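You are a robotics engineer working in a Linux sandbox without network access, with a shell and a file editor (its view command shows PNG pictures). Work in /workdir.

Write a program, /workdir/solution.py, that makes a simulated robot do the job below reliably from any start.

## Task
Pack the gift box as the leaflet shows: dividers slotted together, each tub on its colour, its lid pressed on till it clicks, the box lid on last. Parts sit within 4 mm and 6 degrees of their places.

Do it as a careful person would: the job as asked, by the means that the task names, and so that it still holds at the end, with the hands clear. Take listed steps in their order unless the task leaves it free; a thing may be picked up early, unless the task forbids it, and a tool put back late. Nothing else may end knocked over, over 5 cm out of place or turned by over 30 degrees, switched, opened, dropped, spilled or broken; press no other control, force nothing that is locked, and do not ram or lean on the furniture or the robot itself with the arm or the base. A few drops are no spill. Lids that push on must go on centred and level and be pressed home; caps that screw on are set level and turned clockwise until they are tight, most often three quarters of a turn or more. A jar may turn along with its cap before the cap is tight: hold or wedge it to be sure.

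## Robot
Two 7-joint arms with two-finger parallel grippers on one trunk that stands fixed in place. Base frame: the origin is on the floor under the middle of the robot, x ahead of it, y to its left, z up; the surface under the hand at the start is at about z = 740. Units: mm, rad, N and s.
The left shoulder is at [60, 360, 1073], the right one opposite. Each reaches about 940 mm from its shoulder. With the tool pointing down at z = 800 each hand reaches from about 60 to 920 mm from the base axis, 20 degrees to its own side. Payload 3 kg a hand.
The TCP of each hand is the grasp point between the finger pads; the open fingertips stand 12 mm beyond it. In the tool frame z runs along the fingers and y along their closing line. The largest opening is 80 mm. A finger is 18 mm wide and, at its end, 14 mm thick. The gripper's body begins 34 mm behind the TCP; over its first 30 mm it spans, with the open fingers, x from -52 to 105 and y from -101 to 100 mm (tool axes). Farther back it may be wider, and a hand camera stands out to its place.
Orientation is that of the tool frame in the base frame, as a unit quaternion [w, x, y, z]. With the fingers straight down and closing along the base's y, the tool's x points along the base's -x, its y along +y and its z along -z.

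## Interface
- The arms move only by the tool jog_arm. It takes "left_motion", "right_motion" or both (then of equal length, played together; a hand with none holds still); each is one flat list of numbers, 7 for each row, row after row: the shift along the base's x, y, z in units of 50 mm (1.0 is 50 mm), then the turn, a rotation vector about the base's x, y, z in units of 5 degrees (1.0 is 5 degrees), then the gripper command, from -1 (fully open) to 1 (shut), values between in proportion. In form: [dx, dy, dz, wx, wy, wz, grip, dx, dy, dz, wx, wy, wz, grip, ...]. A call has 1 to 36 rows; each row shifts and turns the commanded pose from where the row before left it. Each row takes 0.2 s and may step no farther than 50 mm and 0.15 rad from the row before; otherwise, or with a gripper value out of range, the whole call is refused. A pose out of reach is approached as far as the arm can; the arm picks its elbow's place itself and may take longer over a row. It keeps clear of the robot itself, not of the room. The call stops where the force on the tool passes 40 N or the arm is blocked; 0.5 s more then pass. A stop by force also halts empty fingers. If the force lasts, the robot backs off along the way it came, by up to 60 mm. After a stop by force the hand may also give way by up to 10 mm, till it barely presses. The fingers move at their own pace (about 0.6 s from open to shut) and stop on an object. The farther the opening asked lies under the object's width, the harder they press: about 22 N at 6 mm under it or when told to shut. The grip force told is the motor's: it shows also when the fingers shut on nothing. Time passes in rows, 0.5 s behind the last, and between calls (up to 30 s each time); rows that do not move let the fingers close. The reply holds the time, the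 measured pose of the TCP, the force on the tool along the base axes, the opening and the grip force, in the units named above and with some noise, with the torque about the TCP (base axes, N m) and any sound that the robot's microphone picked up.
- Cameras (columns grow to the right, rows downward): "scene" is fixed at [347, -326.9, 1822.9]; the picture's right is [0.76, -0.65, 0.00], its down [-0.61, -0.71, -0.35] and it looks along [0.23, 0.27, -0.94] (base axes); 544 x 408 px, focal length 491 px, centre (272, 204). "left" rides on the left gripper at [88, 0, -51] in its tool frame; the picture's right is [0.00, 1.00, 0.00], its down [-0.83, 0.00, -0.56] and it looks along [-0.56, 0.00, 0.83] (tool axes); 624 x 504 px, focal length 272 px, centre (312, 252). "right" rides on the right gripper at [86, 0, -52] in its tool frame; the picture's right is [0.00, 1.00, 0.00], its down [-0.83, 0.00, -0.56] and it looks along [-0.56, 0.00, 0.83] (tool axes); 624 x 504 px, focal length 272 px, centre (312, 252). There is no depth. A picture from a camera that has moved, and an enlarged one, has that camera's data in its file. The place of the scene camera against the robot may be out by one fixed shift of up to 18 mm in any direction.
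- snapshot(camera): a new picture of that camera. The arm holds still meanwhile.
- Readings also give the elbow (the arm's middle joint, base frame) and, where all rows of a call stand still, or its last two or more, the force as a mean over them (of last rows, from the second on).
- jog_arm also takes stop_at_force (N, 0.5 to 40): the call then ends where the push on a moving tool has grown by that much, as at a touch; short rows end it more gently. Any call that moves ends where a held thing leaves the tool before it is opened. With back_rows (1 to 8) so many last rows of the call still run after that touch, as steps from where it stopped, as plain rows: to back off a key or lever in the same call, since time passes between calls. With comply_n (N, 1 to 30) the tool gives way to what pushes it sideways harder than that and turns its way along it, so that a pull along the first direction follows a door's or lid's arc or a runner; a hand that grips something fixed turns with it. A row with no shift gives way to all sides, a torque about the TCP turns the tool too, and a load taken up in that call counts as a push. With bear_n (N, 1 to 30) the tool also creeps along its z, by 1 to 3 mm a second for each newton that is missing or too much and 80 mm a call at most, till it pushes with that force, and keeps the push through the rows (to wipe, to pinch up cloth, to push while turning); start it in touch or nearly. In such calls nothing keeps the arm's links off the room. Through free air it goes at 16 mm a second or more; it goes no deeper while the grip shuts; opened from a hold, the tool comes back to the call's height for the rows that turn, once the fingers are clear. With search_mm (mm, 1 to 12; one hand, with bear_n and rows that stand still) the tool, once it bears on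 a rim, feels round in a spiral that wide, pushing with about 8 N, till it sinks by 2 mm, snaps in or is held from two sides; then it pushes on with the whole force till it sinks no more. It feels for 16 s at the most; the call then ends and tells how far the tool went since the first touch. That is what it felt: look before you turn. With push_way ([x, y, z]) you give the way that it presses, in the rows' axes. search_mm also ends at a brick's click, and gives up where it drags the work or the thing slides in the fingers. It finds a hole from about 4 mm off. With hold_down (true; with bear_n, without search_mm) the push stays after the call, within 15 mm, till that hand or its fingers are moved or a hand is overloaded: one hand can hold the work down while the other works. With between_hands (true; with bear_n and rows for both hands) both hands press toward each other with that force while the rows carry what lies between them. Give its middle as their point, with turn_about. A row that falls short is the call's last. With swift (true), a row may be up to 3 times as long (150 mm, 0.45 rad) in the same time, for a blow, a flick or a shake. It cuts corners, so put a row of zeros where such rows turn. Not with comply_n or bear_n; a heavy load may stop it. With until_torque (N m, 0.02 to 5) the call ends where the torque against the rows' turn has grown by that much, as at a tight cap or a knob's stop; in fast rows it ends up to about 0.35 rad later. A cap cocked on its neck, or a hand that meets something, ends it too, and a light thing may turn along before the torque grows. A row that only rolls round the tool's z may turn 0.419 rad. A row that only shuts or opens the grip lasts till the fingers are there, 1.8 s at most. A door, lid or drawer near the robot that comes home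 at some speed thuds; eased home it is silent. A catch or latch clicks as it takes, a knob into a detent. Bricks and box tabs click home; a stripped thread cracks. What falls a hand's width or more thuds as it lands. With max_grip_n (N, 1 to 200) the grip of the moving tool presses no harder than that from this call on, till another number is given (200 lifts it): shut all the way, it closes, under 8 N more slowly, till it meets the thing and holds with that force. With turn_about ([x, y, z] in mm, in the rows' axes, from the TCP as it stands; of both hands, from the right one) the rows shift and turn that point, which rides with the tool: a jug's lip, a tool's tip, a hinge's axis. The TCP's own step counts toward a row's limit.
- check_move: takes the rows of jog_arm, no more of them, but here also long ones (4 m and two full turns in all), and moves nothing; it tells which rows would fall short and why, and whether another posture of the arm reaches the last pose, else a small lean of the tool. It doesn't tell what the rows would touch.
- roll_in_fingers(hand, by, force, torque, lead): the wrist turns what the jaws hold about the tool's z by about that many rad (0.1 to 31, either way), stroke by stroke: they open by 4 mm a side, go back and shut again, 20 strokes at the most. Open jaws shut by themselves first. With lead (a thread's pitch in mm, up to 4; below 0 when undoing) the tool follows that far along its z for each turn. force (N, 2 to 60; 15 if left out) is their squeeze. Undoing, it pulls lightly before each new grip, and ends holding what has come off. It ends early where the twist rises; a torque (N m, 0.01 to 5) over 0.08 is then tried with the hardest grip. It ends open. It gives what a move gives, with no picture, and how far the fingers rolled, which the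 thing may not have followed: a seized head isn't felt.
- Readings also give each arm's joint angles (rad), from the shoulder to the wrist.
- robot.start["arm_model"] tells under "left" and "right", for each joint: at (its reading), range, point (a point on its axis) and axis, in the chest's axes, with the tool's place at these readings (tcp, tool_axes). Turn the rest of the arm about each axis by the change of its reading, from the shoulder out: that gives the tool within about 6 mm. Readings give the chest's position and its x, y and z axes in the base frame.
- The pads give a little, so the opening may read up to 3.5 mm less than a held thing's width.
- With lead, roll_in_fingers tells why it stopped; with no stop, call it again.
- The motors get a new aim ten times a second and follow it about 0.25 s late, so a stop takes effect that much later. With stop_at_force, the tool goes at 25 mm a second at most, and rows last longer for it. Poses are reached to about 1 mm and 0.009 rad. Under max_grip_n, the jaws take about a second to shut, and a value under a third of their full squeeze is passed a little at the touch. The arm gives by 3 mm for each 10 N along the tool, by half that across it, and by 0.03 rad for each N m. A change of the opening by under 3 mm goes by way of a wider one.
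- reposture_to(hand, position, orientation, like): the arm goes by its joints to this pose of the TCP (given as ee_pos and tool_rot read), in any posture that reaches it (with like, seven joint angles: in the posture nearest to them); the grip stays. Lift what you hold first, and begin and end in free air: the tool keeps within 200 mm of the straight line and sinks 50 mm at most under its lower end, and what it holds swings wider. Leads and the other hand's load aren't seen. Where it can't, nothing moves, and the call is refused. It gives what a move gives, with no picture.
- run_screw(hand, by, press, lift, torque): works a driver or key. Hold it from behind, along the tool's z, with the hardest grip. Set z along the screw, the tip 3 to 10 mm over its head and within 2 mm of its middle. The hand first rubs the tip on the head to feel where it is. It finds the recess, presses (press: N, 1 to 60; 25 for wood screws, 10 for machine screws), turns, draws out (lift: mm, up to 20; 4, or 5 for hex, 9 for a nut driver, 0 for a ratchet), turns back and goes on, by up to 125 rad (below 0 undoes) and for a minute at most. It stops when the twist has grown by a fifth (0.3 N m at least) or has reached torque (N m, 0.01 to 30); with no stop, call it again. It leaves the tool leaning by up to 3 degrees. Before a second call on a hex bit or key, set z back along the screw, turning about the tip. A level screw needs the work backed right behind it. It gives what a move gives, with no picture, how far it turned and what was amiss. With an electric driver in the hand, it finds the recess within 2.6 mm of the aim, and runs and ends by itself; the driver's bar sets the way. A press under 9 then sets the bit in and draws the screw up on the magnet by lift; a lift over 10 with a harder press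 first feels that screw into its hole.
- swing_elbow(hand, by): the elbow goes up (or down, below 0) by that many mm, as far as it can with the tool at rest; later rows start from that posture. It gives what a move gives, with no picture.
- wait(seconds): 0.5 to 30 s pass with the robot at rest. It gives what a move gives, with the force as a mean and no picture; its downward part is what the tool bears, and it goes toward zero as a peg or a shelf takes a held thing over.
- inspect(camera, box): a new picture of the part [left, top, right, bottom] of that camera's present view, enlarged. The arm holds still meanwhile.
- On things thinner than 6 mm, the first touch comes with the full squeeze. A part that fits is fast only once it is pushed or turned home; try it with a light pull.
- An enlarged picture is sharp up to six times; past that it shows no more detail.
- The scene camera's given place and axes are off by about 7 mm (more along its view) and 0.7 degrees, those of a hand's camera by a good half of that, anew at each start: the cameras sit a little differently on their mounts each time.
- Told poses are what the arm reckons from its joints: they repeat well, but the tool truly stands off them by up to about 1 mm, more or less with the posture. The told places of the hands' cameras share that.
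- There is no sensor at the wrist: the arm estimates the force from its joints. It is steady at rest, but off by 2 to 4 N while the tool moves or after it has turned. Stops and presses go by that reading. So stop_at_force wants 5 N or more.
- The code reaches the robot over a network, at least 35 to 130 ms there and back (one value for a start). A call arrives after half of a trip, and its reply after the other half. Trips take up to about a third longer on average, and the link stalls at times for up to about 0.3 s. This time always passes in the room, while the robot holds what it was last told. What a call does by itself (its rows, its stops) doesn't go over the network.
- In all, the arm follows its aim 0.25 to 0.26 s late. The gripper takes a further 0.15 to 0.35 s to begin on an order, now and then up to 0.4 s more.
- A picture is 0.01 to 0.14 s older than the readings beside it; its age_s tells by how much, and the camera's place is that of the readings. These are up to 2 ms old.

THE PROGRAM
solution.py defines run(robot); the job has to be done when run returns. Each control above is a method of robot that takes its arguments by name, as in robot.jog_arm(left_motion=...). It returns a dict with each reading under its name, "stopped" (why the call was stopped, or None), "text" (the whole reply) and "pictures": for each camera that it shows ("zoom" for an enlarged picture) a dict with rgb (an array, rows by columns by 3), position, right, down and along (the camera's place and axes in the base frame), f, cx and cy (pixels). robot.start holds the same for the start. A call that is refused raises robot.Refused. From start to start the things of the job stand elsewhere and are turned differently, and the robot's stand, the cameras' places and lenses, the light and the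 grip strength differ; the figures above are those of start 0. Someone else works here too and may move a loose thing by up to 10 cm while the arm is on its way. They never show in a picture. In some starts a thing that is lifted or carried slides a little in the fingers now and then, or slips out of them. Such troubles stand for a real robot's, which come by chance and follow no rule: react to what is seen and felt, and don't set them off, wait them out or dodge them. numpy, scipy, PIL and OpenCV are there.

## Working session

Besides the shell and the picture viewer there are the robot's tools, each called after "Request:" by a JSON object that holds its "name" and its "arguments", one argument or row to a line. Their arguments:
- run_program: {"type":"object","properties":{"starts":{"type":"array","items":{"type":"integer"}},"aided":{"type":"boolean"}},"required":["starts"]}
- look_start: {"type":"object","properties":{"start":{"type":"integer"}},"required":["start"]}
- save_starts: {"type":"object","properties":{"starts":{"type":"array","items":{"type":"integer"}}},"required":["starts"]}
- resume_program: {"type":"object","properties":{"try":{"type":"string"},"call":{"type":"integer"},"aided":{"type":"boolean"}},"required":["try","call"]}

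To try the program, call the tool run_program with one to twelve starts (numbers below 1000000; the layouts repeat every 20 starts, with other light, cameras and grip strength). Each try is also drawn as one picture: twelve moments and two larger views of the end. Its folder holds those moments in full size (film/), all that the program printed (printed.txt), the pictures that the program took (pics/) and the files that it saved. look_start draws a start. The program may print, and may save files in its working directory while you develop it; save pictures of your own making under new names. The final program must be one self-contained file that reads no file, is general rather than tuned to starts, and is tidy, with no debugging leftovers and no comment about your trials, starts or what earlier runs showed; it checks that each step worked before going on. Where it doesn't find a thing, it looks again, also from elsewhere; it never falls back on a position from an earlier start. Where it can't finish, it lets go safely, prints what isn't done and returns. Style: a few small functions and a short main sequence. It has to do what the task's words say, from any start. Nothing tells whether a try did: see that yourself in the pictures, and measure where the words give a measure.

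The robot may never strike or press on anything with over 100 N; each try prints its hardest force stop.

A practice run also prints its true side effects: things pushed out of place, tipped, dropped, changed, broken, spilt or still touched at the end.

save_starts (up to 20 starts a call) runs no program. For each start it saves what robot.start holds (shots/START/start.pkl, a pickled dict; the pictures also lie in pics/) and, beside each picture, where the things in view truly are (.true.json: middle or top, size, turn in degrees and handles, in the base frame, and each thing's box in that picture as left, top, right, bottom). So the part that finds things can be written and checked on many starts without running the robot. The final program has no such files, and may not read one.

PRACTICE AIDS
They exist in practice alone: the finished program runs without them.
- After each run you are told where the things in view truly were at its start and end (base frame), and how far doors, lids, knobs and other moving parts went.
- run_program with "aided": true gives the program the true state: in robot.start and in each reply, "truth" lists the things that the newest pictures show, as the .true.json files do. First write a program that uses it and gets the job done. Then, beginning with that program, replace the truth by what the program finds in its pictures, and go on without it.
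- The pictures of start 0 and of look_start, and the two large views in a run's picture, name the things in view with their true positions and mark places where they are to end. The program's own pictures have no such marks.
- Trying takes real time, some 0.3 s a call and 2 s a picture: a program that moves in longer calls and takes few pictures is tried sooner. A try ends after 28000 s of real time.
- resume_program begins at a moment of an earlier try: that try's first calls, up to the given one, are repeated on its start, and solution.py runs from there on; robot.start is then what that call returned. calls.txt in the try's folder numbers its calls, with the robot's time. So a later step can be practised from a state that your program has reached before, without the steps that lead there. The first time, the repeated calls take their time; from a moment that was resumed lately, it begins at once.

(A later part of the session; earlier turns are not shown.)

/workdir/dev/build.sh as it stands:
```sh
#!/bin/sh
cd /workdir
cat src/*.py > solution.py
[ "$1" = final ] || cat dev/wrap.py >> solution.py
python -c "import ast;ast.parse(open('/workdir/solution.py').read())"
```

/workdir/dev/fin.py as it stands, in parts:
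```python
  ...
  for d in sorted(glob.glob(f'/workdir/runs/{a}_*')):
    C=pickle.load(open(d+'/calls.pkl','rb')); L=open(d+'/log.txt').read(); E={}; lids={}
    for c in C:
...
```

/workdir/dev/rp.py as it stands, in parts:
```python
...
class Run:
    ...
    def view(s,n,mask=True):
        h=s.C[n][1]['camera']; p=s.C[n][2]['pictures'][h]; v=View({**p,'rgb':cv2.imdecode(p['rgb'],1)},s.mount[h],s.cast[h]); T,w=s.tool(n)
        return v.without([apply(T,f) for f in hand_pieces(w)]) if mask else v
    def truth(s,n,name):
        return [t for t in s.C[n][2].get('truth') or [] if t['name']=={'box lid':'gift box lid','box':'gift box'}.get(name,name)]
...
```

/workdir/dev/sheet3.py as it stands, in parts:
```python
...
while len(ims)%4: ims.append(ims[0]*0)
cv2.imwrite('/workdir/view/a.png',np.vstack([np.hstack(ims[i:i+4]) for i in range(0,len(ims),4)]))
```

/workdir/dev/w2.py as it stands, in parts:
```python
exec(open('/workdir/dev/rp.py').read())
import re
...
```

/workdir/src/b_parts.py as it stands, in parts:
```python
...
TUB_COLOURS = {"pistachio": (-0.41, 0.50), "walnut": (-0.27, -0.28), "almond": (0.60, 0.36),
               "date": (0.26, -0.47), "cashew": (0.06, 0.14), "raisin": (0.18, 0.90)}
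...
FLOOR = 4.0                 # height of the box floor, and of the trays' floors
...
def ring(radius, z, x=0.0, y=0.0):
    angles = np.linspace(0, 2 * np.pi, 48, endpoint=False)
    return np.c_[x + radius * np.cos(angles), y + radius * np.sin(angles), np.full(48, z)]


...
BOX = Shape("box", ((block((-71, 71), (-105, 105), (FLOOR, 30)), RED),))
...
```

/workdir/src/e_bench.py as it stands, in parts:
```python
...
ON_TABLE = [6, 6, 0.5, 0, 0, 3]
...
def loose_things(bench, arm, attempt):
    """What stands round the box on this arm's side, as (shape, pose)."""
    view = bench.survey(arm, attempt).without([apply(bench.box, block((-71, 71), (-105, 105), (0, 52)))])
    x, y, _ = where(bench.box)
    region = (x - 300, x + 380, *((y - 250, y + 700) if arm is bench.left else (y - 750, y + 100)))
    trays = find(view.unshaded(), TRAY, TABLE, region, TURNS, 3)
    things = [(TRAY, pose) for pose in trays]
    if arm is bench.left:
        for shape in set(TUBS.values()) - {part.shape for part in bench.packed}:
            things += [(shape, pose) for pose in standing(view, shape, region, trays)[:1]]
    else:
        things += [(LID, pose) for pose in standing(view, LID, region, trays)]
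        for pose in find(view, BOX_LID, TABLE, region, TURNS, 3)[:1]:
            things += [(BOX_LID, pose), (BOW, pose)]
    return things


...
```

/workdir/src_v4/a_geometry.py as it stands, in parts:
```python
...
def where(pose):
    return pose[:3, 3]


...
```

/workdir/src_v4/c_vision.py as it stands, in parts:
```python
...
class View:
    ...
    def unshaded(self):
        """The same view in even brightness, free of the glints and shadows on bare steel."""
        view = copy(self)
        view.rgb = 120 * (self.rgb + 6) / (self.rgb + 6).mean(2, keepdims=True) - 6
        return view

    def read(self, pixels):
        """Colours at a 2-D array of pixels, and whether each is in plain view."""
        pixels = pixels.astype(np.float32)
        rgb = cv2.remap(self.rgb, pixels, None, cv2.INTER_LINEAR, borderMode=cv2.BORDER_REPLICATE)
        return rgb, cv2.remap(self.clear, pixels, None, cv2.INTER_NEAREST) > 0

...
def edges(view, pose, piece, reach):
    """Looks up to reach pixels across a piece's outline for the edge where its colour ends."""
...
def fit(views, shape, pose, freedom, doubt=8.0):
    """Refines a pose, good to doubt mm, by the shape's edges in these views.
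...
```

Request:
{"name": "resume_program", "arguments": {
  "try": "036_start74",
  "call": 335,
  "aided": true
}}

```text
start 74: the program ran to its end; ended at 618 s after 5 calls; force stops 0; side effects: none; picture: runs/048_start74/film.png
truly, at the start (base frame, mm): gift box middle [528.0, -20.0, 755.0], turned -90.0 degrees; long divider middle [667.0, 250.0, 761.0], turned -90.0 degrees; short divider middle [633.0, 250.0, 761.0], turned -90.0 degrees; short divider middle [599.0, 250.0, 761.0], turned -90.0 degrees; cashew tub middle [474.0, 216.0, 765.0], turned -160.0 degrees; almond tub middle [439.0, 324.0, 765.0], turned 8.0 degrees; pistachio tub middle [563.0, 409.0, 761.0], turned -28.0 degrees; raisin tub middle [389.0, 80.0, 761.0], turned 39.0 degrees; date tub middle [388.0, -65.0, 761.0], turned -123.0 degrees; walnut tub middle [471.0, 409.0, 761.0], turned 97.0 degrees; gift box lid middle [665.0, -316.0, 767.0], turned -89.0 degrees; tub lid middle [512.0, -211.0, 750.0], turned 90.0 degrees; tub lid middle [512.0, -287.0, 750.0], turned 90.0 degrees; tub lid middle [513.0, -363.0, 750.0], turned 90.0 degrees; tub lid middle [432.0, -211.0, 750.0], turned 90.0 degrees; tub lid middle [432.0, -287.0, 750.0], turned 90.0 degrees
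truly, at the end (base frame, mm): gift box middle [528.0, -20.0, 755.0], turned -90.0 degrees; long divider middle [529.0, -20.0, 757.0], turned -90.0 degrees; short divider middle [529.0, 14.0, 757.0], turned 0.0 degrees; short divider middle [530.0, -54.0, 757.0], turned 0.0 degrees; cashew tub middle [563.0, 49.0, 765.0], turned -160.0 degrees; almond tub middle [561.0, -21.0, 765.0], turned 14.0 degrees; pistachio tub middle [562.0, -88.0, 765.0], turned -34.0 degrees; raisin tub middle [496.0, 49.0, 765.0], turned 38.0 degrees; date tub middle [493.0, -21.0, 765.0], turned -123.0 degrees; walnut tub middle [496.0, -86.0, 765.0], turned 97.0 degrees; gift box lid middle [665.0, -316.0, 767.0], turned -89.0 degrees; tub lid middle [563.0, 49.0, 784.0], turned 91.0 degrees; tub lid middle [496.0, -86.0, 784.0], turned 101.0 degrees; tub lid middle [493.0, -21.0, 784.0], turned 91.0 degrees; tub lid middle [496.0, 49.0, 784.0], turned 90.0 degrees; tub lid middle [562.0, -88.0, 784.0], turned 95.0 degrees
MEASURED 14 parts; worst offset, height, tilt, yaw: [2.8 0.  0.  0. ] walnut tub
```

```bash
cd /workdir && cp final_036.py solution.py && md5sum solution.py
```

```text
d146ccd52b7b390159e4ab632e97f9e9  solution.py
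```

```bash
cd /workdir && awk '/== close_tub walnut/{f=1} f{print; n++} n>26{exit}' runs/035_start52/log.txt | cut -c1-190; cat > dev/drag.py <<'E'
# drag.py RUN... : how far the tub moves while its lid is pressed on (seen by the camera), against reach
import sys,glob,re,pickle,numpy as np
np.set_printoptions(precision=1,suppress=True,linewidth=200)
rows=[]
num=lambda s:np.array([float(x) for x in s.split()])
for a in sys.argv[1:]:
  for d in sorted(glob.glob(f'/workdir/runs/{a}_*')):
    S=open(d+'/log.txt').read().split('\n== ')
    for s,t in zip(S,S[1:]):
        if not s.startswith('close_tub') or not t.startswith('confirm') or 'SETBACK' in s: continue
        b=re.findall(r'fit place \w+ tub m=\S+ at \[(.*?)\].*?moved \[(.*?)\]',s); c=re.findall(r'fit confirm tub lid m=\S+ at \[(.*?)\].*?moved \[(.*?)\]',t)
        if not b or not c: continue
        p,q=num(b[0][0])[:2],num(c[0][0])[:2]; o=p-(60,-360); r=np.linalg.norm(o); o/=r; n=np.array([-o[1],o[0]])
        pr=len(re.findall("'stop_at_force': 30",s))
        rows.append((r,(q-p)@o,(q-p)@n,np.linalg.norm(num(b[0][1])[:2]),np.linalg.norm(num(c[0][1])[:2]),pr,len(b),len(c)))
R=np.array(rows); print(len(R),'reach n | out mean sd | side mean sd | off before mean max | off after mean max | presses')
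for lo in range(450,900,50):
    m=(R[:,0]>=lo)&(R[:,0]<lo+50)
    if m.any(): x=R[m]; print(lo,m.sum(),np.r_[x[:,1].mean(),x[:,1].std(),x[:,2].mean(),x[:,2].std(),x[:,3].mean(),x[:,3].max(),x[:,4].mean(),x[:,4].max(),x[:,5].mean()])
for k in range(4):
    m=R[:,5]==k
    if m.any(): x=R[m]; print('presses',k,m.sum(),np.r_[x[:,1].mean(),x[:,1].std(),x[:,2].mean(),x[:,2].std(),x[:,4].mean(),x[:,4].max()])
print(R[np.argsort(-R[:,4])[:10]])
E
python dev/drag.py 033 035
```

```text
== close_tub walnut call 223
  #225 snapshot {'camera': 'right'}
    find tray [ 471. -287.    0.]
    find tub lid [ 512. -286.   -0.] [ 431. -210.    0.] [ 512. -210.    0.] [ 509. -379.    0.] [ 456. -518.    0.]
    find box lid [ 684. -304.   13.]
  #227 snapshot {'camera': 'right'}
    fit sight tub lid m=0.83 at [ 511.5 -286.3  743.9] h=35.0 tilt=0.0 moved [ 0.1 -0.1 -0.1] err [-0.5 -0.3 -0.6] ttilt 0 0.0s
    pick tub lid [ 511.5 -286.3  743.9] yaw 35 lean 0.0
    settle x1 [ 0.06  0.55 -0.6  -0.18  0.18 -0.38] goal [ 511.5 -286.3  779.9]
  #229 t=439.8 right [511.8, -285.7, 757.3] F [-0.7, 0.6, -0.4] w 60.6 {'stop_at_force': 8} 
  #230 t=441.7 right [511.4, -286.1, 757.2] F [-0.4, 0.2, -0.4] w 53.0 {'max_grip_n': 200} 
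  #233 snapshot {'camera': 'right'}
    fit as_held tub lid m=0.76 at [514.1 -67.9 838. ] h=45.6 tilt=0.4 moved [-1.4 -0.1  1.5] err [-0.8 -0.9  0.5] ttilt 1 0.0s
    fit fitted box m=0.82 at [527.3 -19.5 739.7] h=0.6 tilt=0.0 moved [0.  0.5 0. ] err [-0.7  0.5 -0.3] dyaw 0.6 ttilt 0 0.0s
    fit place walnut tub m=0.83 at [492.9 -89.3 743.7] h=-44.4 tilt=0.0 moved [ 0.3 -1.7 -0. ] err [-0.1 -0.3 -0.4] ttilt 0 0.0s
    settle x1 [-0.27 -0.05 -0.03  0.21 -0.28 -0.09] goal [493.7 -88.3 808.8]
  #235 t=451.7 right [494.6, -88.5, 792.2] F [-1.4, -1.4, 1.9] w 53.0 {'stop_at_force': 7} ight hand): the force on the tool changed by as mu
  #236 t=453.2 right [494.3, -88.3, 790.9] F [1.5, 1.8, 16.9] w 53.0 {'stop_at_force': 30}  heard: snap
== confirm call 241
  #243 snapshot {'camera': 'right'}
    fit fitted box m=0.83 at [527.4 -19.5 739.6] h=0.5 tilt=0.0 moved [ 0.1  0.  -0.1] err [-0.6  0.5 -0.4] dyaw 0.5 ttilt 0 0.0s
    fit confirm tub lid m=0.85 at [493.4 -89.4 778.7] h=45.5 tilt=0.4 moved [-1.5 -0.7  0.5] err [-0.6 -0.3  0.2] ttilt 0 0.0s
== close_tub almond call 243
  #245 snapshot {'camera': 'right'}
    find tray [ 471. -286.    0.]
    find tub lid [ 432. -210.   -0.] [ 512. -210.   -0.] [ 510. -379.    0.] [ 456. -517.   -0.]
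    find box lid [ 684. -304.   13.]
143 reach n | out mean sd | side mean sd | off before mean max | off after mean max | presses
450 4 [-0.9  0.4 -0.   0.3  1.   2.3  1.4  1.9  1. ]
500 13 [-0.   0.8 -0.1  0.6  1.1  2.2  1.2  2.4  0.7]
550 30 [-0.2  0.7 -0.   0.4  1.1  3.   1.1  2.5  0.9]
600 44 [-0.3  0.6 -0.1  0.4  1.   2.1  1.   2.3  0.9]
650 37 [-0.2  0.6 -0.   0.4  1.   2.6  1.2  2.3  0.9]
700 14 [-0.2  0.5 -0.2  0.2  0.7  1.7  0.7  1.3  0.9]
750 1 [0.7 0.  0.3 0.  0.9 0.9 1.  1.  0. ]
presses 0 17 [ 0.7  0.6 -0.   0.5  1.5  2.2]
presses 1 126 [-0.4  0.6 -0.1  0.4  1.   2.5]
[[558.2  -0.9  -0.3   3.    2.5   1.    1.    1. ]
 [532.5   0.6  -1.1   1.    2.4   1.    1.    1. ]
 [697.2   0.6  -1.2   0.8   2.3   1.    1.    1. ]
 [609.5   0.3  -0.3   2.1   2.3   1.    1.    1. ]
 [646.    0.3   0.    2.1   2.3   1.    1.    1. ]
 [524.2   1.2  -0.1   1.1   2.2   0.    1.    1. ]
 [666.7  -1.   -0.3   1.1   2.2   1.    1.    1. ]
 [545.5   0.5  -0.4   2.1   2.2   0.    1.    1. ]
 [606.    1.7  -1.1   0.6   2.1   0.    1.    1. ]
 [695.5   0.8  -0.1   2.1   2.1   1.    1.    1. ]]
```

```bash
cd /workdir && sh dev/build.sh && tail -3 solution.py | cut -c1-100
```

```text
    finally:
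        _log('real', round(_tm.time() - t0), 'calls', len(_CALLS))
        if not _REPLAY: _pk.dump(_CALLS, open('calls.pkl', 'wb')); _pk.dump(_FITS, open('fits.pkl', 
```

Request:
{"name": "run_program", "arguments": {
  "starts": [64,66,72,74],
  "aided": true
}}

```text
start 64: the program ran to its end; ended at 667 s after 348 calls; force stops 0; side effects: none; picture: runs/049_start64/film.png
truly, at the start (base frame, mm): gift box middle [528.0, -70.0, 755.0], turned -90.0 degrees; long divider middle [658.0, 208.0, 761.0], turned -86.0 degrees; short divider middle [624.0, 205.0, 761.0], turned -86.0 degrees; short divider middle [591.0, 203.0, 761.0], turned -86.0 degrees; cashew tub middle [398.0, -106.0, 761.0], turned -153.0 degrees; pistachio tub middle [466.0, 363.0, 761.0], turned 27.0 degrees; raisin tub middle [495.0, 223.0, 765.0], turned -4.0 degrees; date tub middle [509.0, 120.0, 765.0], turned 141.0 degrees; walnut tub middle [424.0, 107.0, 765.0], turned -125.0 degrees; gift box lid middle [650.0, -346.0, 767.0], turned -86.0 degrees; tub lid middle [503.0, -264.0, 750.0], turned 90.0 degrees; tub lid middle [503.0, -340.0, 750.0], turned 90.0 degrees; tub lid middle [493.0, -415.0, 750.0], turned 12.0 degrees; tub lid middle [423.0, -264.0, 750.0], turned 90.0 degrees; tub lid middle [423.0, -340.0, 750.0], turned 90.0 degrees; tub lid middle [469.0, -580.0, 746.0], turned -150.0 degrees
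truly, at the end (base frame, mm): gift box middle [528.0, -72.0, 755.0], turned -90.0 degrees; gift box lid middle [527.0, -72.0, 783.0], turned -90.0 degrees; card holder middle [624.0, 205.0, 748.0], turned -87.0 degrees; tub tray middle [463.0, 200.0, 746.0], turned -90.0 degrees; lid tray middle [463.0, -340.0, 746.0], turned -90.0 degrees
The gift box is packed.

start 66: the program ran to its end; ended at 659 s after 350 calls; force stops 0; side effects: none; picture: runs/049_start66/film.png
truly, at the start (base frame, mm): gift box middle [610.0, -107.0, 755.0], turned -91.0 degrees; long divider middle [758.0, 184.0, 761.0], turned -86.0 degrees; short divider middle [724.0, 181.0, 761.0], turned -86.0 degrees; short divider middle [690.0, 178.0, 761.0], turned -86.0 degrees; cashew tub middle [525.0, 318.0, 761.0], turned 134.0 degrees; almond tub middle [479.0, -17.0, 761.0], turned 113.0 degrees; pistachio tub middle [603.0, 226.0, 765.0], turned -50.0 degrees; raisin tub middle [444.0, -139.0, 761.0], turned -56.0 degrees; date tub middle [603.0, 150.0, 765.0], turned -10.0 degrees; walnut tub middle [506.0, 79.0, 765.0], turned 6.0 degrees; gift box lid middle [759.0, -420.0, 767.0], turned -87.0 degrees; tub lid middle [603.0, -314.0, 750.0], turned 90.0 degrees; tub lid middle [603.0, -390.0, 750.0], turned 90.0 degrees; tub lid middle [603.0, -466.0, 750.0], turned 90.0 degrees; tub lid middle [523.0, -314.0, 750.0], turned 90.0 degrees; tub lid middle [523.0, -390.0, 750.0], turned 90.0 degrees
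truly, at the end (base frame, mm): gift box middle [612.0, -107.0, 755.0], turned -90.0 degrees; gift box lid middle [611.0, -107.0, 783.0], turned -90.0 degrees; lid tray middle [563.0, -390.0, 746.0], turned -90.0 degrees; tub tray middle [563.0, 150.0, 746.0], turned -90.0 degrees; card holder middle [723.0, 181.0, 748.0], turned -86.0 degrees
The gift box is packed.

start 72: the program ran to its end; ended at 688 s after 358 calls; force stops 0; side effects: none; picture: runs/049_start72/film.png
truly, at the start (base frame, mm): gift box middle [528.0, -20.0, 755.0], turned -90.0 degrees; long divider middle [659.0, 286.0, 761.0], turned -91.0 degrees; short divider middle [625.0, 287.0, 761.0], turned -91.0 degrees; short divider middle [591.0, 287.0, 761.0], turned -91.0 degrees; cashew tub middle [399.0, 233.0, 765.0], turned -87.0 degrees; almond tub middle [388.0, 54.0, 761.0], turned -63.0 degrees; pistachio tub middle [486.0, 319.0, 765.0], turned 67.0 degrees; raisin tub middle [385.0, -41.0, 761.0], turned -162.0 degrees; date tub middle [479.0, 238.0, 765.0], turned -7.0 degrees; walnut tub middle [530.0, 487.0, 761.0], turned 140.0 degrees; gift box lid middle [685.0, -305.0, 767.0], turned -78.0 degrees; tub lid middle [512.0, -210.0, 750.0], turned 90.0 degrees; tub lid middle [512.0, -286.0, 750.0], turned 90.0 degrees; tub lid middle [509.0, -379.0, 750.0], turned 77.0 degrees; tub lid middle [432.0, -210.0, 750.0], turned 90.0 degrees; tub lid middle [432.0, -286.0, 750.0], turned 90.0 degrees
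truly, at the end (base frame, mm): gift box middle [529.0, -21.0, 755.0], turned -90.0 degrees; gift box lid middle [530.0, -21.0, 783.0], turned -90.0 degrees; card holder middle [625.0, 287.0, 748.0], turned -91.0 degrees; lid tray middle [472.0, -286.0, 746.0], turned -90.0 degrees; tub tray middle [439.0, 236.0, 746.0], turned -87.0 degrees; gift box leaflet middle [799.0, 60.0, 873.0], turned -90.0 degrees
The gift box is packed.

start 74: the program ran to its end; ended at 649 s after 349 calls; force stops 0; side effects: none; picture: runs/049_start74/film.png
truly, at the start (base frame, mm): gift box middle [528.0, -20.0, 755.0], turned -90.0 degrees; long divider middle [667.0, 250.0, 761.0], turned -90.0 degrees; short divider middle [633.0, 250.0, 761.0], turned -90.0 degrees; short divider middle [599.0, 250.0, 761.0], turned -90.0 degrees; cashew tub middle [474.0, 216.0, 765.0], turned -160.0 degrees; almond tub middle [439.0, 324.0, 765.0], turned 8.0 degrees; pistachio tub middle [563.0, 409.0, 761.0], turned -28.0 degrees; raisin tub middle [389.0, 80.0, 761.0], turned 39.0 degrees; date tub middle [388.0, -65.0, 761.0], turned -123.0 degrees; walnut tub middle [471.0, 409.0, 761.0], turned 97.0 degrees; gift box lid middle [665.0, -316.0, 767.0], turned -89.0 degrees; tub lid middle [512.0, -211.0, 750.0], turned 90.0 degrees; tub lid middle [512.0, -287.0, 750.0], turned 90.0 degrees; tub lid middle [513.0, -363.0, 750.0], turned 90.0 degrees; tub lid middle [432.0, -211.0, 750.0], turned 90.0 degrees; tub lid middle [432.0, -287.0, 750.0], turned 90.0 degrees
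truly, at the end (base frame, mm): gift box middle [528.0, -20.0, 755.0], turned -90.0 degrees; gift box lid middle [528.0, -19.0, 783.0], turned -90.0 degrees; card holder middle [633.0, 250.0, 748.0], turned -90.0 degrees; lid tray middle [472.0, -287.0, 746.0], turned -90.0 degrees; tub tray middle [450.0, 250.0, 746.0], turned -90.0 degrees
The gift box is packed.
```

```bash
cd /workdir && cp final_036.py solution.py && cat > dev/hist.py <<'E'
# hist.py RUN... : true offset of every tub in the box's frame at each confirm step (only changes are listed)
import sys,glob,pickle,re,numpy as np
CELL={'cashew':(34,68),'almond':(34,0),'pistachio':(34,-68),'raisin':(-34,68),'date':(-34,0),'walnut':(-34,-68)}
for a in sys.argv[1:]:
  for d in sorted(glob.glob(f'/workdir/runs/{a}_*')):
    C=pickle.load(open(d+'/calls.pkl','rb')); L=open(d+'/log.txt').read(); H={k:[] for k in CELL}
    steps=[(int(n),s) for s,n in re.findall(r'== (.*?) call (\d+)',L)]
    for i,c in enumerate(C):
        if c[0]!='snapshot': continue
        T=c[2].get('truth') or []; b=[t for t in T if t['name']=='gift box']
        if not b: continue
        b=b[0]; h=np.radians(b['yaw']+90); R=np.array([[np.cos(h),np.sin(h)],[-np.sin(h),np.cos(h)]])
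        for t in T:
            n=t['name']
            if n.endswith(' tub') and t['centre'][2]<767:
                p=R@(np.array(t['centre'][:2])-b['centre'][:2])-CELL[n[:-4]]; q=H[n[:-4]]
                if np.linalg.norm(p)<10 and (not q or np.linalg.norm(p-q[-1][1])>0.9):
                    q.append((i,p,[s for m,s in steps if m<i and 'confirm' not in s][-1].replace('close_tub ','L')[:5]))
    print(d.split('/')[-1])
    for k,q in H.items():
        if q and max(np.linalg.norm(p) for _,p,_ in q)>2.1: print('  ',k,*[f'#{i} {s}({p[0]:.0f},{p[1]:.0f})' for i,p,s in q])
E
python dev/hist.py 049; python dev/fin.py 049; grep -h "passe\|F \[.*, [3-9][0-9]\.[0-9]\]" runs/049_*/log.txt | cut -c1-200 | head
```

```text
049_start64
   walnut #129 pack_(-1,3) #242 Lwaln(0,3)
049_start66
   walnut #127 pack_(-1,2)
049_start72
049_start74
049_start64 16 worst [3. 0. 0.] waln
049_start66 16 worst [2.2 0.  0. ] waln
049_start72 15 worst [1.4 0.  0. ] cash
049_start74 15 worst [2. 0. 0.] cash
```

```bash
cd /workdir && grep -B9 -A5 "confirm call 12[0-9]\|confirm call 13[0-4]" runs/049_start64/log.txt | cut -c1-170 | head -32; cat > dev/drag2.py <<'E'
# drag2.py RUN... : offsets of the tubs as the confirm step sees them, and its error against the truth
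import sys,glob,re,numpy as np
np.set_printoptions(precision=1,suppress=True,linewidth=200)
num=lambda s:np.array([float(x) for x in s.split()]); rows=[]; names=[]
for a in sys.argv[1:]:
  for d in sorted(glob.glob(f'/workdir/runs/{a}_*')):
    S=open(d+'/log.txt').read().split('\n== ')
    for s,t in zip(S,S[1:]):
        if not s.startswith('pack_tub') or not t.startswith('confirm') or 'SETBACK' in s: continue
        h=re.findall(r'fit as_held (\w+) tub m=(\S+) at \[(.*?)\] h=\S+ tilt=(\S+) moved \[(.*?)\]',s); c=re.findall(r'fit confirm \w+ tub m=\S+ at \[(.*?)\].*?moved \[(.*?)\] ?(?:err \[(.*?)\])?',t)
        lean=float(re.findall(r'lean (\S+)',s)[-1])
        if not h or not c: continue
        rows.append((*num(c[0][1])[:2],float(h[-1][1]),float(h[-1][3]),*num(h[-1][4]),lean,len(c))); names.append(d[-11:]+' '+h[-1][0]+' '+s.split()[2]+' '+c[0][2])
R=np.array(rows); o=np.hypot(R[:,0],R[:,1])
print(len(R),'mean',R[:,:2].mean(0),'sd',R[:,:2].std(0),'share over 1.5,2,2.5,3:',[(o>x).mean().round(3) for x in (1.5,2,2.5,3)])
print('corr with held tilt',np.corrcoef(o,R[:,3])[0,1],'lean',np.corrcoef(o,R[:,7])[0,1])
for i in np.argsort(-o)[:12]: print(R[i],names[i])
E
python dev/drag2.py 033 035 049
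```

```text
    pick walnut tub [423.9 106.3 744. ] yaw -45 lean 0.0
    settle x1 [-0.16  0.08 -0.53 -0.32  0.13 -0.23] goal [423.9 106.3 805.5]
  #117 t=241.1 left [424.3, 106.2, 782.7] F [-1.1, -0.4, 0.1] w 69.9 {'stop_at_force': 8} 
  #118 t=242.7 left [424.3, 106.2, 782.7] F [-0.9, -0.2, 0.0] w 50.4 {'max_grip_n': 200} 
  #121 snapshot {'camera': 'left'}
    fit as_held walnut tub m=0.69 at [ 493.  -140.   802.9] h=-45.4 tilt=0.7 moved [-0.1  0.1  0.6] err [-0.1 -0.8 -0.2] ttilt 0 0.0s
    fit fitted box m=0.75 at [527.5 -70.2 739.7] h=-0.1 tilt=0.0 moved [ 0.1  1.6 -0.1] err [-0.5  1.8 -0.3] dyaw -0.1 ttilt 0 0.0s
    settle x1 [ 0.29 -0.29  0.57 -0.06  0.07 -0.34] goal [ 493.7 -138.6  814.6]
  #123 t=254.0 left [493.8, -139.0, 783.0] F [-0.7, -2.3, 1.1] w 50.4 {'stop_at_force': 7} eft hand): the force on the tool changed by as muc
== confirm call 127
  #129 snapshot {'camera': 'left'}
    fit fitted box m=0.78 at [527.5 -72.7 739.7] h=-0.1 tilt=0.0 moved [ 0.1 -2.5  0.1] err [-0.5 -0.7 -0.3] dyaw -0.1 ttilt 0 0.0s
    fit confirm walnut tub m=0.84 at [ 492.4 -138.2  744.1] h=-45.1 tilt=0.5 moved [-2.4  1.   0.4] err [-0.5 -1.   0. ] ttilt 0 0.0s
== pack_tub call 129
  #131 snapshot {'camera': 'left'}
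160 mean [-0.  0.] sd [0.6 0.6] share over 1.5,2,2.5,3: [np.float64(0.056), np.float64(0.031), np.float64(0.012), np.float64(0.006)]
corr with held tilt 0.11190558932198179 lean 0.06222883887376557
[ 0.2 -3.1  0.7  0.5 -0.3 -0.1  0.1  0.   2. ] 033_start48 raisin 181 
[-2.4  1.   0.7  0.7 -0.1  0.1  0.6  0.   1. ] 049_start64 walnut 110 -0.5 -1.   0. 
[-1.3  1.7  0.7  0.5  1.2 -0.  -3.8  0.   1. ] 035_start61 walnut 109  0.5 -0.2 -0.2
[-0.9  1.9  0.7  1.   0.8  0.2  0.7  0.   1. ] 033_start50 pistachio 89 
[-1.6 -1.3  0.7  0.2  0.8  0.1  0.7  0.   1. ] 035_start52 walnut 109 -0.7  0.4  0.7
[-0.5  1.9  0.7  0.7  0.6 -0.1 -0.6  0.   1. ] 033_start40 walnut 109 
[-1.3  1.4  0.7  0.1 -0.4 -0.1 -0.6  0.   1. ] 035_start62 walnut 123  0.5 -0.8 -0.2
[ 0.9 -1.6  0.7  0.4  0.  -0.3  0.1  0.   1. ] 033_start48 pistachio 88 
[ 1.2 -1.1  0.7  0.5 -0.9  0.4  0.4  0.   1. ] 033_start43 raisin 181 
[-0.9 -1.   0.8  0.6  0.3  0.1 -0.4  0.   1. ] 035_start62 almond 141 -0.1  0.1  0.3
[-1.3  0.2  0.8  0.4 -0.9  0.2  0.2  0.   1. ] 049_start66 almond 127 -0.3  0.2  0.6
[-1.1  0.7  0.7  0.3 -0.2  0.2  0.5  0.   1. ] 049_start66 walnut 109 -0.4  0.1 -0.1
```

```bash
cd /workdir && cat dev/rp.py | head -40; cat > dev/boxerr.py <<'E'
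# boxerr.py RUN... : error of the box fit by step and cell
import sys,glob,re,numpy as np,collections
np.set_printoptions(precision=1,suppress=True,linewidth=200)
num=lambda s:np.array([float(x) for x in s.split()]); G=collections.defaultdict(list)
for a in sys.argv[1:]:
  for d in sorted(glob.glob(f'/workdir/runs/{a}_*')):
    S=open(d+'/log.txt').read().split('\n== '); last=''
    for s in S[1:]:
        k=s.split()[0]
        if k=='pack_tub': m=re.findall(r'as_held (\w+) tub',s); last='tub '+(m[-1] if m else '?')
        elif k=='close_tub': last='lid '+s.split()[1]
        elif k!='confirm': last=k
        for mv,e in re.findall(r'fit fitted box m=\S+ at .*?moved \[(.*?)\] err \[(.*?)\]',s)[-1:]: G[last,k=='confirm'].append(np.r_[num(e)[:2],num(mv)[:2]])
for k in sorted(G): x=np.array(G[k]); print(f'{k[0]:15s}',('place  ','confirm')[k[1]],len(x),'err mean',x[:,:2].mean(0),'sd',x[:,:2].std(0),'max',np.abs(x[:,:2]).max(0),'moved max',np.abs(x[:,2:]).max(0))
E
python dev/boxerr.py 035 049
```

```text
# replay helpers: Run(dir).view(n) with the present calibration
LOAD='abcdefgh'
exec(open('/workdir/dev/t.py').read())
import os
class Run:
    def __init__(s,d):
        s.d=d=d if '/' in d else '/workdir/runs/'+d; s.name=d.split('/')[-1]; s.C=C=pickle.load(open(d+'/calls.pkl','rb')); s.F=pickle.load(open(d+'/fits.pkl','rb'))
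        s.cast={n:colour_cast(cv2.imdecode(C[0][2]['pictures'][n]['rgb'],1)) for n in ('left','right')}
        s.mount={'left':np.eye(4),'right':np.eye(4)}
        if os.path.exists(d+'/mount.pkl'): s.mount=pickle.load(open(d+'/mount.pkl','rb')); return
        idx=[i for i in range(24) if C[i][0]=='snapshot']
        class B: cells={}; box=np.eye(4); near_box=lambda *a:np.zeros(3)
        class A:
            side=1
            def move(a,g): a.n=a.ii.pop(0); a.pose,a.w=s.tool(a.n)
            def picture(a): return s.view(a.n,False)
            def hand(a): return [apply(a.pose,f) for f in hand_pieces(a.w)]
        b=B()
        for n,ii in (('right',idx[1:4]),('left',idx[4:7])):
            a=A(); a.ii=ii; calibrate(b,a); s.mount[n]=a.mount
        pickle.dump(s.mount,open(d+'/mount.pkl','wb'))
    def tool(s,n,h=None):
        h=h or s.C[n][1]['camera']
        while h+'_ee_pos' not in s.C[n][2]: n-=1
        return tool(dict(read=s.C[n][2]),h)
    def view(s,n,mask=True):
        h=s.C[n][1]['camera']; p=s.C[n][2]['pictures'][h]; v=View({**p,'rgb':cv2.imdecode(p['rgb'],1)},s.mount[h],s.cast[h]); T,w=s.tool(n)
        return v.without([apply(T,f) for f in hand_pieces(w)]) if mask else v
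    def truth(s,n,name):
        return [t for t in s.C[n][2].get('truth') or [] if t['name']=={'box lid':'gift box lid','box':'gift box'}.get(name,name)]
SH={x.name:x for x in [BOX,BOX_LID,LID,LONG,SHORT,*TUBS.values()]}
close_box       place   16 err mean [-0.2 -0.1] sd [0.7 0.7] max [1.8 1.3] moved max [2.1 1.7]
lid almond      place   16 err mean [-0.2 -0.2] sd [0.3 0.5] max [0.9 1.1] moved max [0.7 0.9]
lid almond      confirm 16 err mean [-0.1 -0.1] sd [0.4 0.5] max [1.1 0.9] moved max [0.4 0.2]
lid cashew      place   16 err mean [-0.1 -0.3] sd [0.4 0.8] max [1.2 2.3] moved max [0.8 2.3]
lid cashew      confirm 16 err mean [-0.1 -0.4] sd [0.4 0.8] max [1.2 2.2] moved max [0.3 1.8]
lid date        place   16 err mean [ 0.  -0.1] sd [0.3 0.5] max [0.9 1.1] moved max [0.5 0.5]
lid date        confirm 16 err mean [-0.  -0.1] sd [0.3 0.5] max [0.9 1.1] moved max [0.6 0.5]
lid pistachio   place   16 err mean [-0.2  0.3] sd [0.4 0.6] max [1.1 1.6] moved max [1.4 1.9]
lid pistachio   confirm 16 err mean [-0.3  0.3] sd [0.4 0.6] max [1.3 1.3] moved max [0.3 0.9]
lid raisin      place   16 err mean [-0.  -0.6] sd [0.4 1. ] max [0.9 2. ] moved max [0.6 2.1]
lid raisin      confirm 16 err mean [-0.1  0.1] sd [0.3 0.5] max [0.8 1.1] moved max [0.4 2. ]
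lid walnut      place   16 err mean [-0.1  0.2] sd [0.4 0.5] max [1.  1.3] moved max [0.5 0.9]
lid walnut      confirm 16 err mean [-0.1  0.1] sd [0.4 0.5] max [0.9 0.9] moved max [0.5 0.8]
pack_divider    place   48 err mean [-0.  -0.1] sd [0.4 0.6] max [1.  1.4] moved max [1.  0.6]
pack_divider    confirm 48 err mean [-0.1 -0.1] sd [0.5 0.6] max [1.2 1.3] moved max [1.8 1.2]
tub almond      place   16 err mean [-0.2  0.2] sd [0.4 0.7] max [1.  1.5] moved max [0.6 1.7]
tub almond      confirm 16 err mean [-0.2  0.1] sd [0.4 0.7] max [1.2 1.3] moved max [0.4 0.3]
tub cashew      place   16 err mean [-0.2  0.2] sd [0.5 0.6] max [1.2 1.3] moved max [0.7 0.7]
tub cashew      confirm 16 err mean [-0.2  0.1] sd [0.5 0.6] max [1.  1.2] moved max [0.3 0.5]
tub date        place   16 err mean [-0.1  0.1] sd [0.4 0.7] max [1.  1.2] moved max [1.2 0.4]
tub date        confirm 16 err mean [-0.1  0.1] sd [0.5 0.7] max [1.  1.4] moved max [0.8 0.4]
tub pistachio   place   16 err mean [-0.2  0.1] sd [0.4 0.5] max [1.2 1. ] moved max [0.4 0.7]
tub pistachio   confirm 16 err mean [-0.2  0.1] sd [0.4 0.6] max [0.9 1.3] moved max [0.3 0.4]
tub raisin      place   16 err mean [-0.1  0.3] sd [0.4 0.9] max [0.8 1.9] moved max [0.6 0.8]
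tub raisin      confirm 16 err mean [-0.1  0.2] sd [0.4 0.9] max [0.8 1.8] moved max [0.5 0.8]
tub walnut      place   16 err mean [-0.1  0.8] sd [0.4 1. ] max [0.9 2.1] moved max [0.4 1.8]
tub walnut      confirm 16 err mean [-0.1  0. ] sd [0.4 0.7] max [0.8 1.5] moved max [0.3 2.5]
```

```bash
cd /workdir && cat > /tmp/v.py <<'E'
exec(open('/workdir/dev/rp.py').read())
r=Run('049_start64'); out=[]
for f in r.F:
    if f['who']=='fitted' and f['views'][0][0] in (121,129):
        n,m=f['views'][0]; v=r.view(n); v.clear=cv2.imdecode(m,0).astype(np.float32)
        im=cv2.imdecode(list(r.C[n][2]['pictures'].values())[0]['rgb'],1)[:,:,::-1]
        im=(255*(im/255)**.6*(0.7+0.3*v.clear[...,None])).astype(np.uint8); im=cv2.resize(im,None,fx=2,fy=2,interpolation=cv2.INTER_CUBIC)
        pts,nr,fo,w=edges(v,f['p'],BOX.pieces[0],3)
        for p,ww in zip(fo,w): cv2.circle(im,tuple(int(x) for x in (p+.5)*2),1,(0,255,0) if ww>.5 else (255,0,0),-1)
        out.append(im[::-1,::-1][200:,200:1000])
cv2.imwrite('/workdir/view/a.png',np.hstack(out))
E
python /tmp/v.py
```

```text
(no output)
```

View /workdir/view/a.png

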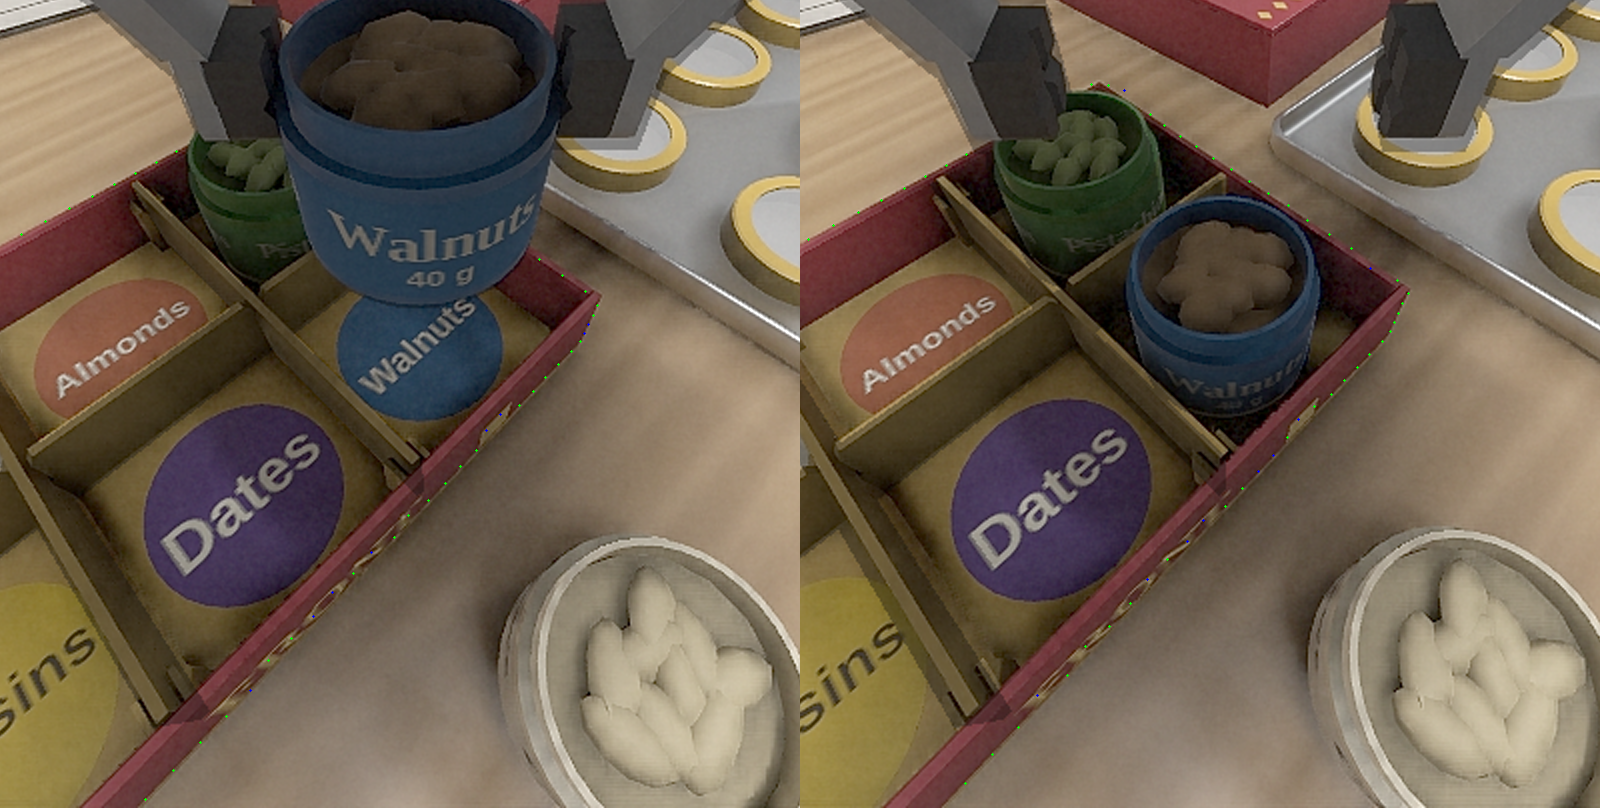

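```bash
cd /workdir && cat > dev/boxtest.py <<'E'
exec(open('/workdir/dev/rp.py').read())
import glob,sys,collections
from multiprocessing import Pool
CELL={'cashew':(34,68),'almond':(34,0),'pistachio':(34,-68),'raisin':(-34,68),'date':(-34,0),'walnut':(-34,-68)}
def job(d):
    r=Run(d); out=[]; packed=set(); kind='div'; seen=set()
    for k,f in enumerate(r.F):
        if f['who']=='as_held': kind='div' if 'divider' in f['shape'] else 'tub' if f['shape'].endswith(' tub') else f['shape']; held=f['shape']
        if f['who']!='fitted' or f['m']<.4: continue
        n=f['views'][0][0]
        if n in seen: continue
        seen.add(n); t=r.truth(n,'box')
        if not t: continue
        conf=k+1<len(r.F) and r.F[k+1]['who']=='confirm'
        if conf and kind=='tub': packed.add(held[:-4])
        vs=[]
        for n,m in f['views']: v=r.view(n,False); v.clear=cv2.imdecode(m,0).astype(np.float32); vs.append(v)
        us=[v.unshaded() for v in vs]
        spots=[(ring(27,FLOOR,*c),TUB_COLOURS[a]) for a,c in CELL.items() if a not in packed]
        S=replace(BOX,pieces=(*BOX.pieces,*spots))
        res=[fit(w,s,f['pose'],ON_TABLE,5) for w,s in ((vs,BOX),(us,BOX),(vs,S),(us,S))]
        out.append((d,kind+(' confirm' if conf else ''),[np.r_[where(p)[:2]-t[0]['centre'][:2],m] for p,m in res]))
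    return out
with Pool(8) as p: O=sum(p.map(job,sorted(glob.glob('/workdir/runs/035_*')+glob.glob('/workdir/runs/049_*'))),[])
np.set_printoptions(precision=2,suppress=True,linewidth=200)
for kind in sorted({o[1] for o in O}):
    x=np.array([o[2] for o in O if o[1]==kind]); print(kind,len(x))
    for j,nm in enumerate(('now','unshaded','spots','unsh+spots')): print(f'   {nm:11s} mean',x[:,j,:2].mean(0),'rms',np.sqrt((x[:,j,:2]**2).mean(0)),'max',np.abs(x[:,j,:2]).max(0),'match min,mean',x[:,j,2].min().round(2),x[:,j,2].mean().round(2))
E
time python dev/boxtest.py
```

```text
box lid confirm 16
   now         mean [-0.24 -0.06] rms [0.76 0.68] max [1.8  1.26] match min,mean 0.49 0.57
   unshaded    mean [ 0.35 -0.55] rms [0.81 0.88] max [1.23 1.35] match min,mean 0.45 0.55
   spots       mean [-0.24 -0.06] rms [0.76 0.68] max [1.8  1.26] match min,mean 0.49 0.57
   unsh+spots  mean [ 0.35 -0.55] rms [0.81 0.88] max [1.23 1.35] match min,mean 0.45 0.55
div 51
   now         mean [-0.03 -0.08] rms [0.38 0.6 ] max [1.01 1.45] match min,mean 0.53 0.71
   unshaded    mean [ 0.09 -0.08] rms [0.4  0.62] max [0.93 1.45] match min,mean 0.56 0.7
   spots       mean [ 0.01 -0.04] rms [0.43 0.58] max [1.01 1.26] match min,mean 0.58 0.68
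   unsh+spots  mean [ 0.06 -0.06] rms [0.45 0.58] max [1.06 1.28] match min,mean 0.51 0.59
div confirm 48
   now         mean [-0.09 -0.09] rms [0.47 0.57] max [1.23 1.35] match min,mean 0.62 0.72
   unshaded    mean [-0.   -0.08] rms [0.44 0.6 ] max [1.09 1.39] match min,mean 0.57 0.69
   spots       mean [-0.06 -0.07] rms [0.45 0.55] max [1.07 1.45] match min,mean 0.56 0.64
   unsh+spots  mean [-0.07 -0.11] rms [0.47 0.55] max [0.93 1.35] match min,mean 0.44 0.56
tub 100
   now         mean [-0.12  0.25] rms [0.51 0.86] max [1.36 2.08] match min,mean 0.52 0.77
   unshaded    mean [-0.02 -0.1 ] rms [0.56 0.74] max [2.13 2.2 ] match min,mean 0.49 0.76
   spots       mean [-0.11  0.08] rms [0.51 0.76] max [1.59 1.98] match min,mean 0.38 0.74
   unsh+spots  mean [ 0.01 -0.11] rms [0.51 0.76] max [1.61 2.47] match min,mean 0.27 0.62
tub confirm 96
   now         mean [-0.14  0.12] rms [0.48 0.72] max [1.15 1.81] match min,mean 0.56 0.76
   unshaded    mean [-0.06 -0.05] rms [0.48 0.7 ] max [1.14 1.54] match min,mean 0.45 0.76
   spots       mean [-0.13  0.1 ] rms [0.47 0.72] max [1.11 1.81] match min,mean 0.48 0.75
   unsh+spots  mean [-0.03 -0.04] rms [0.47 0.68] max [1.14 1.54] match min,mean 0.37 0.66
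tub lid 99
   now         mean [-0.08 -0.08] rms [0.41 0.76] max [1.23 2.27] match min,mean 0.55 0.78
   unshaded    mean [0.04 0.05] rms [0.45 0.5 ] max [1.32 1.17] match min,mean 0.58 0.79
   spots       mean [-0.08 -0.08] rms [0.41 0.76] max [1.23 2.27] match min,mean 0.55 0.78
   unsh+spots  mean [0.04 0.05] rms [0.45 0.5 ] max [1.32 1.17] match min,mean 0.58 0.79
tub lid confirm 96
   now         mean [-0.11 -0.01] rms [0.4 0.6] max [1.3  2.16] match min,mean 0.54 0.76
   unshaded    mean [-0.02  0.01] rms [0.4  0.48] max [1.26 1.29] match min,mean 0.5 0.76
   spots       mean [-0.11 -0.01] rms [0.4 0.6] max [1.3  2.16] match min,mean 0.54 0.76
   unsh+spots  mean [-0.02  0.01] rms [0.4  0.48] max [1.26 1.29] match min,mean 0.5 0.76
real	1m9.393s
user	2m13.640s
sys	0m3.022s
```

```bash
cd /workdir && python - <<'E'
s=open('dev/boxtest.py').read()
s=s.replace("((vs,BOX),(us,BOX),(vs,S),(us,S))","((vs,BOX),(us,BOX),(vs,S),(us,S),(us+vs,BOX))")
s=s.replace("out.append((d,kind+(' confirm' if conf else ''),[np.r_[where(p)[:2]-t[0]['centre'][:2],m] for p,m in res]))","out.append((d,kind,[np.r_[where(p)[:2]-t[0]['centre'][:2],m] for p,m in res],n,held,conf,t[0]['centre']))")
s=s[:s.index("for kind in sorted")]+'''
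for kind in ('tub','tub lid'):
    X=[];N=[]
    for d in sorted({o[0] for o in O}):
        q=[o for o in O if o[1]==kind and o[0]==d]; x=np.array([o[2] for o in q]); x[:,:,:2]-=np.median(x[:,:,:2],axis=0); X.append(x); N+=[(d[-11:],*o[3:6]) for o in q]
    x=np.vstack(X); print(kind,len(x))
    for j,nm in enumerate(('now','unshaded','spots','unsh+spots','both')):
        e=norm(x[:,j,:2],axis=1); print(f'   {nm:11s} rms',np.sqrt((x[:,j,:2]**2).mean(0)),'worst',np.sort(e)[::-1][:6],'match',np.sort(x[:,j,2])[:3],N[e.argmax()])
'''
open('dev/boxtest.py','w').write(s)
E
python dev/boxtest.py
```

```text
tub 196
   now         rms [0.2  0.46] worst [1.94 1.89 1.78 1.76 1.74 1.71] match [0.52 0.52 0.56] ('035_start52', 120, 'walnut tub', False)
   unshaded    rms [0.26 0.31] worst [1.88 1.79 1.3  1.13 0.86 0.83] match [0.45 0.49 0.54] ('035_start53', 157, 'almond tub', False)
   spots       rms [0.2  0.29] worst [1.45 1.4  1.4  1.02 0.96 0.9 ] match [0.38 0.39 0.42] ('035_start61', 232, 'raisin tub', False)
   unsh+spots  rms [0.23 0.31] worst [1.9  1.62 1.38 1.16 0.83 0.81] match [0.27 0.3  0.32] ('035_start61', 197, 'cashew tub', False)
   both        rms [0.22 0.32] worst [1.99 1.4  1.28 1.05 0.89 0.88] match [0.49 0.52 0.52] ('035_start60', 118, 'walnut tub', False)
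tub lid 195
   now         rms [0.27 0.53] worst [2.2  2.1  1.95 1.76 1.73 1.71] match [0.54 0.54 0.55] ('035_start52', 294, 'tub lid', False)
   unshaded    rms [0.32 0.29] worst [1.93 1.27 1.2  1.   0.93 0.88] match [0.5  0.51 0.54] ('035_start60', 254, 'tub lid', False)
   spots       rms [0.27 0.53] worst [2.2  2.1  1.95 1.76 1.73 1.71] match [0.54 0.54 0.55] ('035_start52', 294, 'tub lid', False)
   unsh+spots  rms [0.32 0.29] worst [1.93 1.27 1.2  1.   0.93 0.88] match [0.5  0.51 0.54] ('035_start60', 254, 'tub lid', False)
   both        rms [0.28 0.3 ] worst [1.4  1.13 1.07 1.05 1.01 1.01] match [0.5  0.55 0.56] ('035_start60', 254, 'tub lid', False)
```

```bash
cd /workdir && python dev/hist.py 035 | grep -v "^035_start[0-9]*$" ; python dev/fin.py 035; cp -r src src_v5 && grep -n "def fitted" -A4 src/*.py && grep -n "def unshaded" -A2 src/*.py && grep -n "need(match > (0.5 if" -B6 -A3 src/*.py
```

```text
   almond #148 pack_(0,0) #251 Lpist(0,1) #271 Lwaln(0,0) #289 Lalmo(2,0) #312 Ldate(2,1) #376 close(2,0)
   cashew #183 pack_(0,1) #302 Lcash(1,2)
   date #165 pack_(0,0) #284 Ldate(2,1)
   date #164 pack_(1,1) #282 Ldate(2,1)
   raisin #240 pack_(2,-1) #360 Lrais(1,-1)
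   walnut #127 pack_(-0,2) #279 Lwaln(1,3)
   walnut #141 pack_(0,2) #177 pack_(0,1)
035_start5 15 worst [1.4 0.  0. ] almo pack_divider:2
035_start52 15 worst [1.4 0.  0. ] date
035_start53 15 worst [2. 0. 0.] cash
035_start54 15 worst [2. 0. 0.] almo
035_start55 16 worst [2.2 0.  0. ] cash
035_start56 15 worst [1.4 0.  0. ] pist
035_start57 16 worst [2.1 0.  0. ] date
035_start58 15 worst [1.4 0.  0. ] pist
035_start59 16 worst [2. 0. 0.] pist
035_start60 15 worst [1.4 0.  0. ] pist
035_start61 15 worst [3.3 0.  0. ] waln
035_start62 15 worst [1.6 0.  0. ] cash pack_divider:3
src/e_bench.py:46:        def fitted(pose):
src/e_bench.py-47-            hidden = [apply(pose @ part.seat, part.shape.points) for part in self.packed]
src/e_bench.py-48-            return refit([view.without(hidden) for view in views], BOX, pose, ON_TABLE)
src/e_bench.py-49-
src/e_bench.py-50-        pose, match = fitted(self.box)
src/c_vision.py:56:    def unshaded(self):
src/c_vision.py-57-        """The same view in even brightness, free of the glints and shadows on bare steel."""
src/c_vision.py-58-        view = copy(self)
src/h_job.py-89-            bench.refind_box(views)
src/h_job.py-90-        seat = bench.box @ part.seat
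src/h_job.py-91-        if part.shape in DIVIDERS:
src/h_job.py-92-            pose, match = refit(views, part.shape.top_edge(), seat, [0.5, 3, 4, 0, 2, 1])
src/h_job.py-93-        else:
src/h_job.py-94-            pose, match = refit(views, part.shape, seat, [4, 4, 3, 2, 2, 0 if part.shape.rounding else 2])
src/h_job.py:95:        need(match > (0.5 if part.shape.rounding else 0.35), f"the {part.shape.name} is not seen in its place")
src/h_job.py-96-        if gap(pose, seat) < 3 and where(pose)[2] < where(seat)[2] + 4 and tilt(pose) < 4:
src/h_job.py-97-            return
src/h_job.py-98-        pick(part, upright(pose))
```

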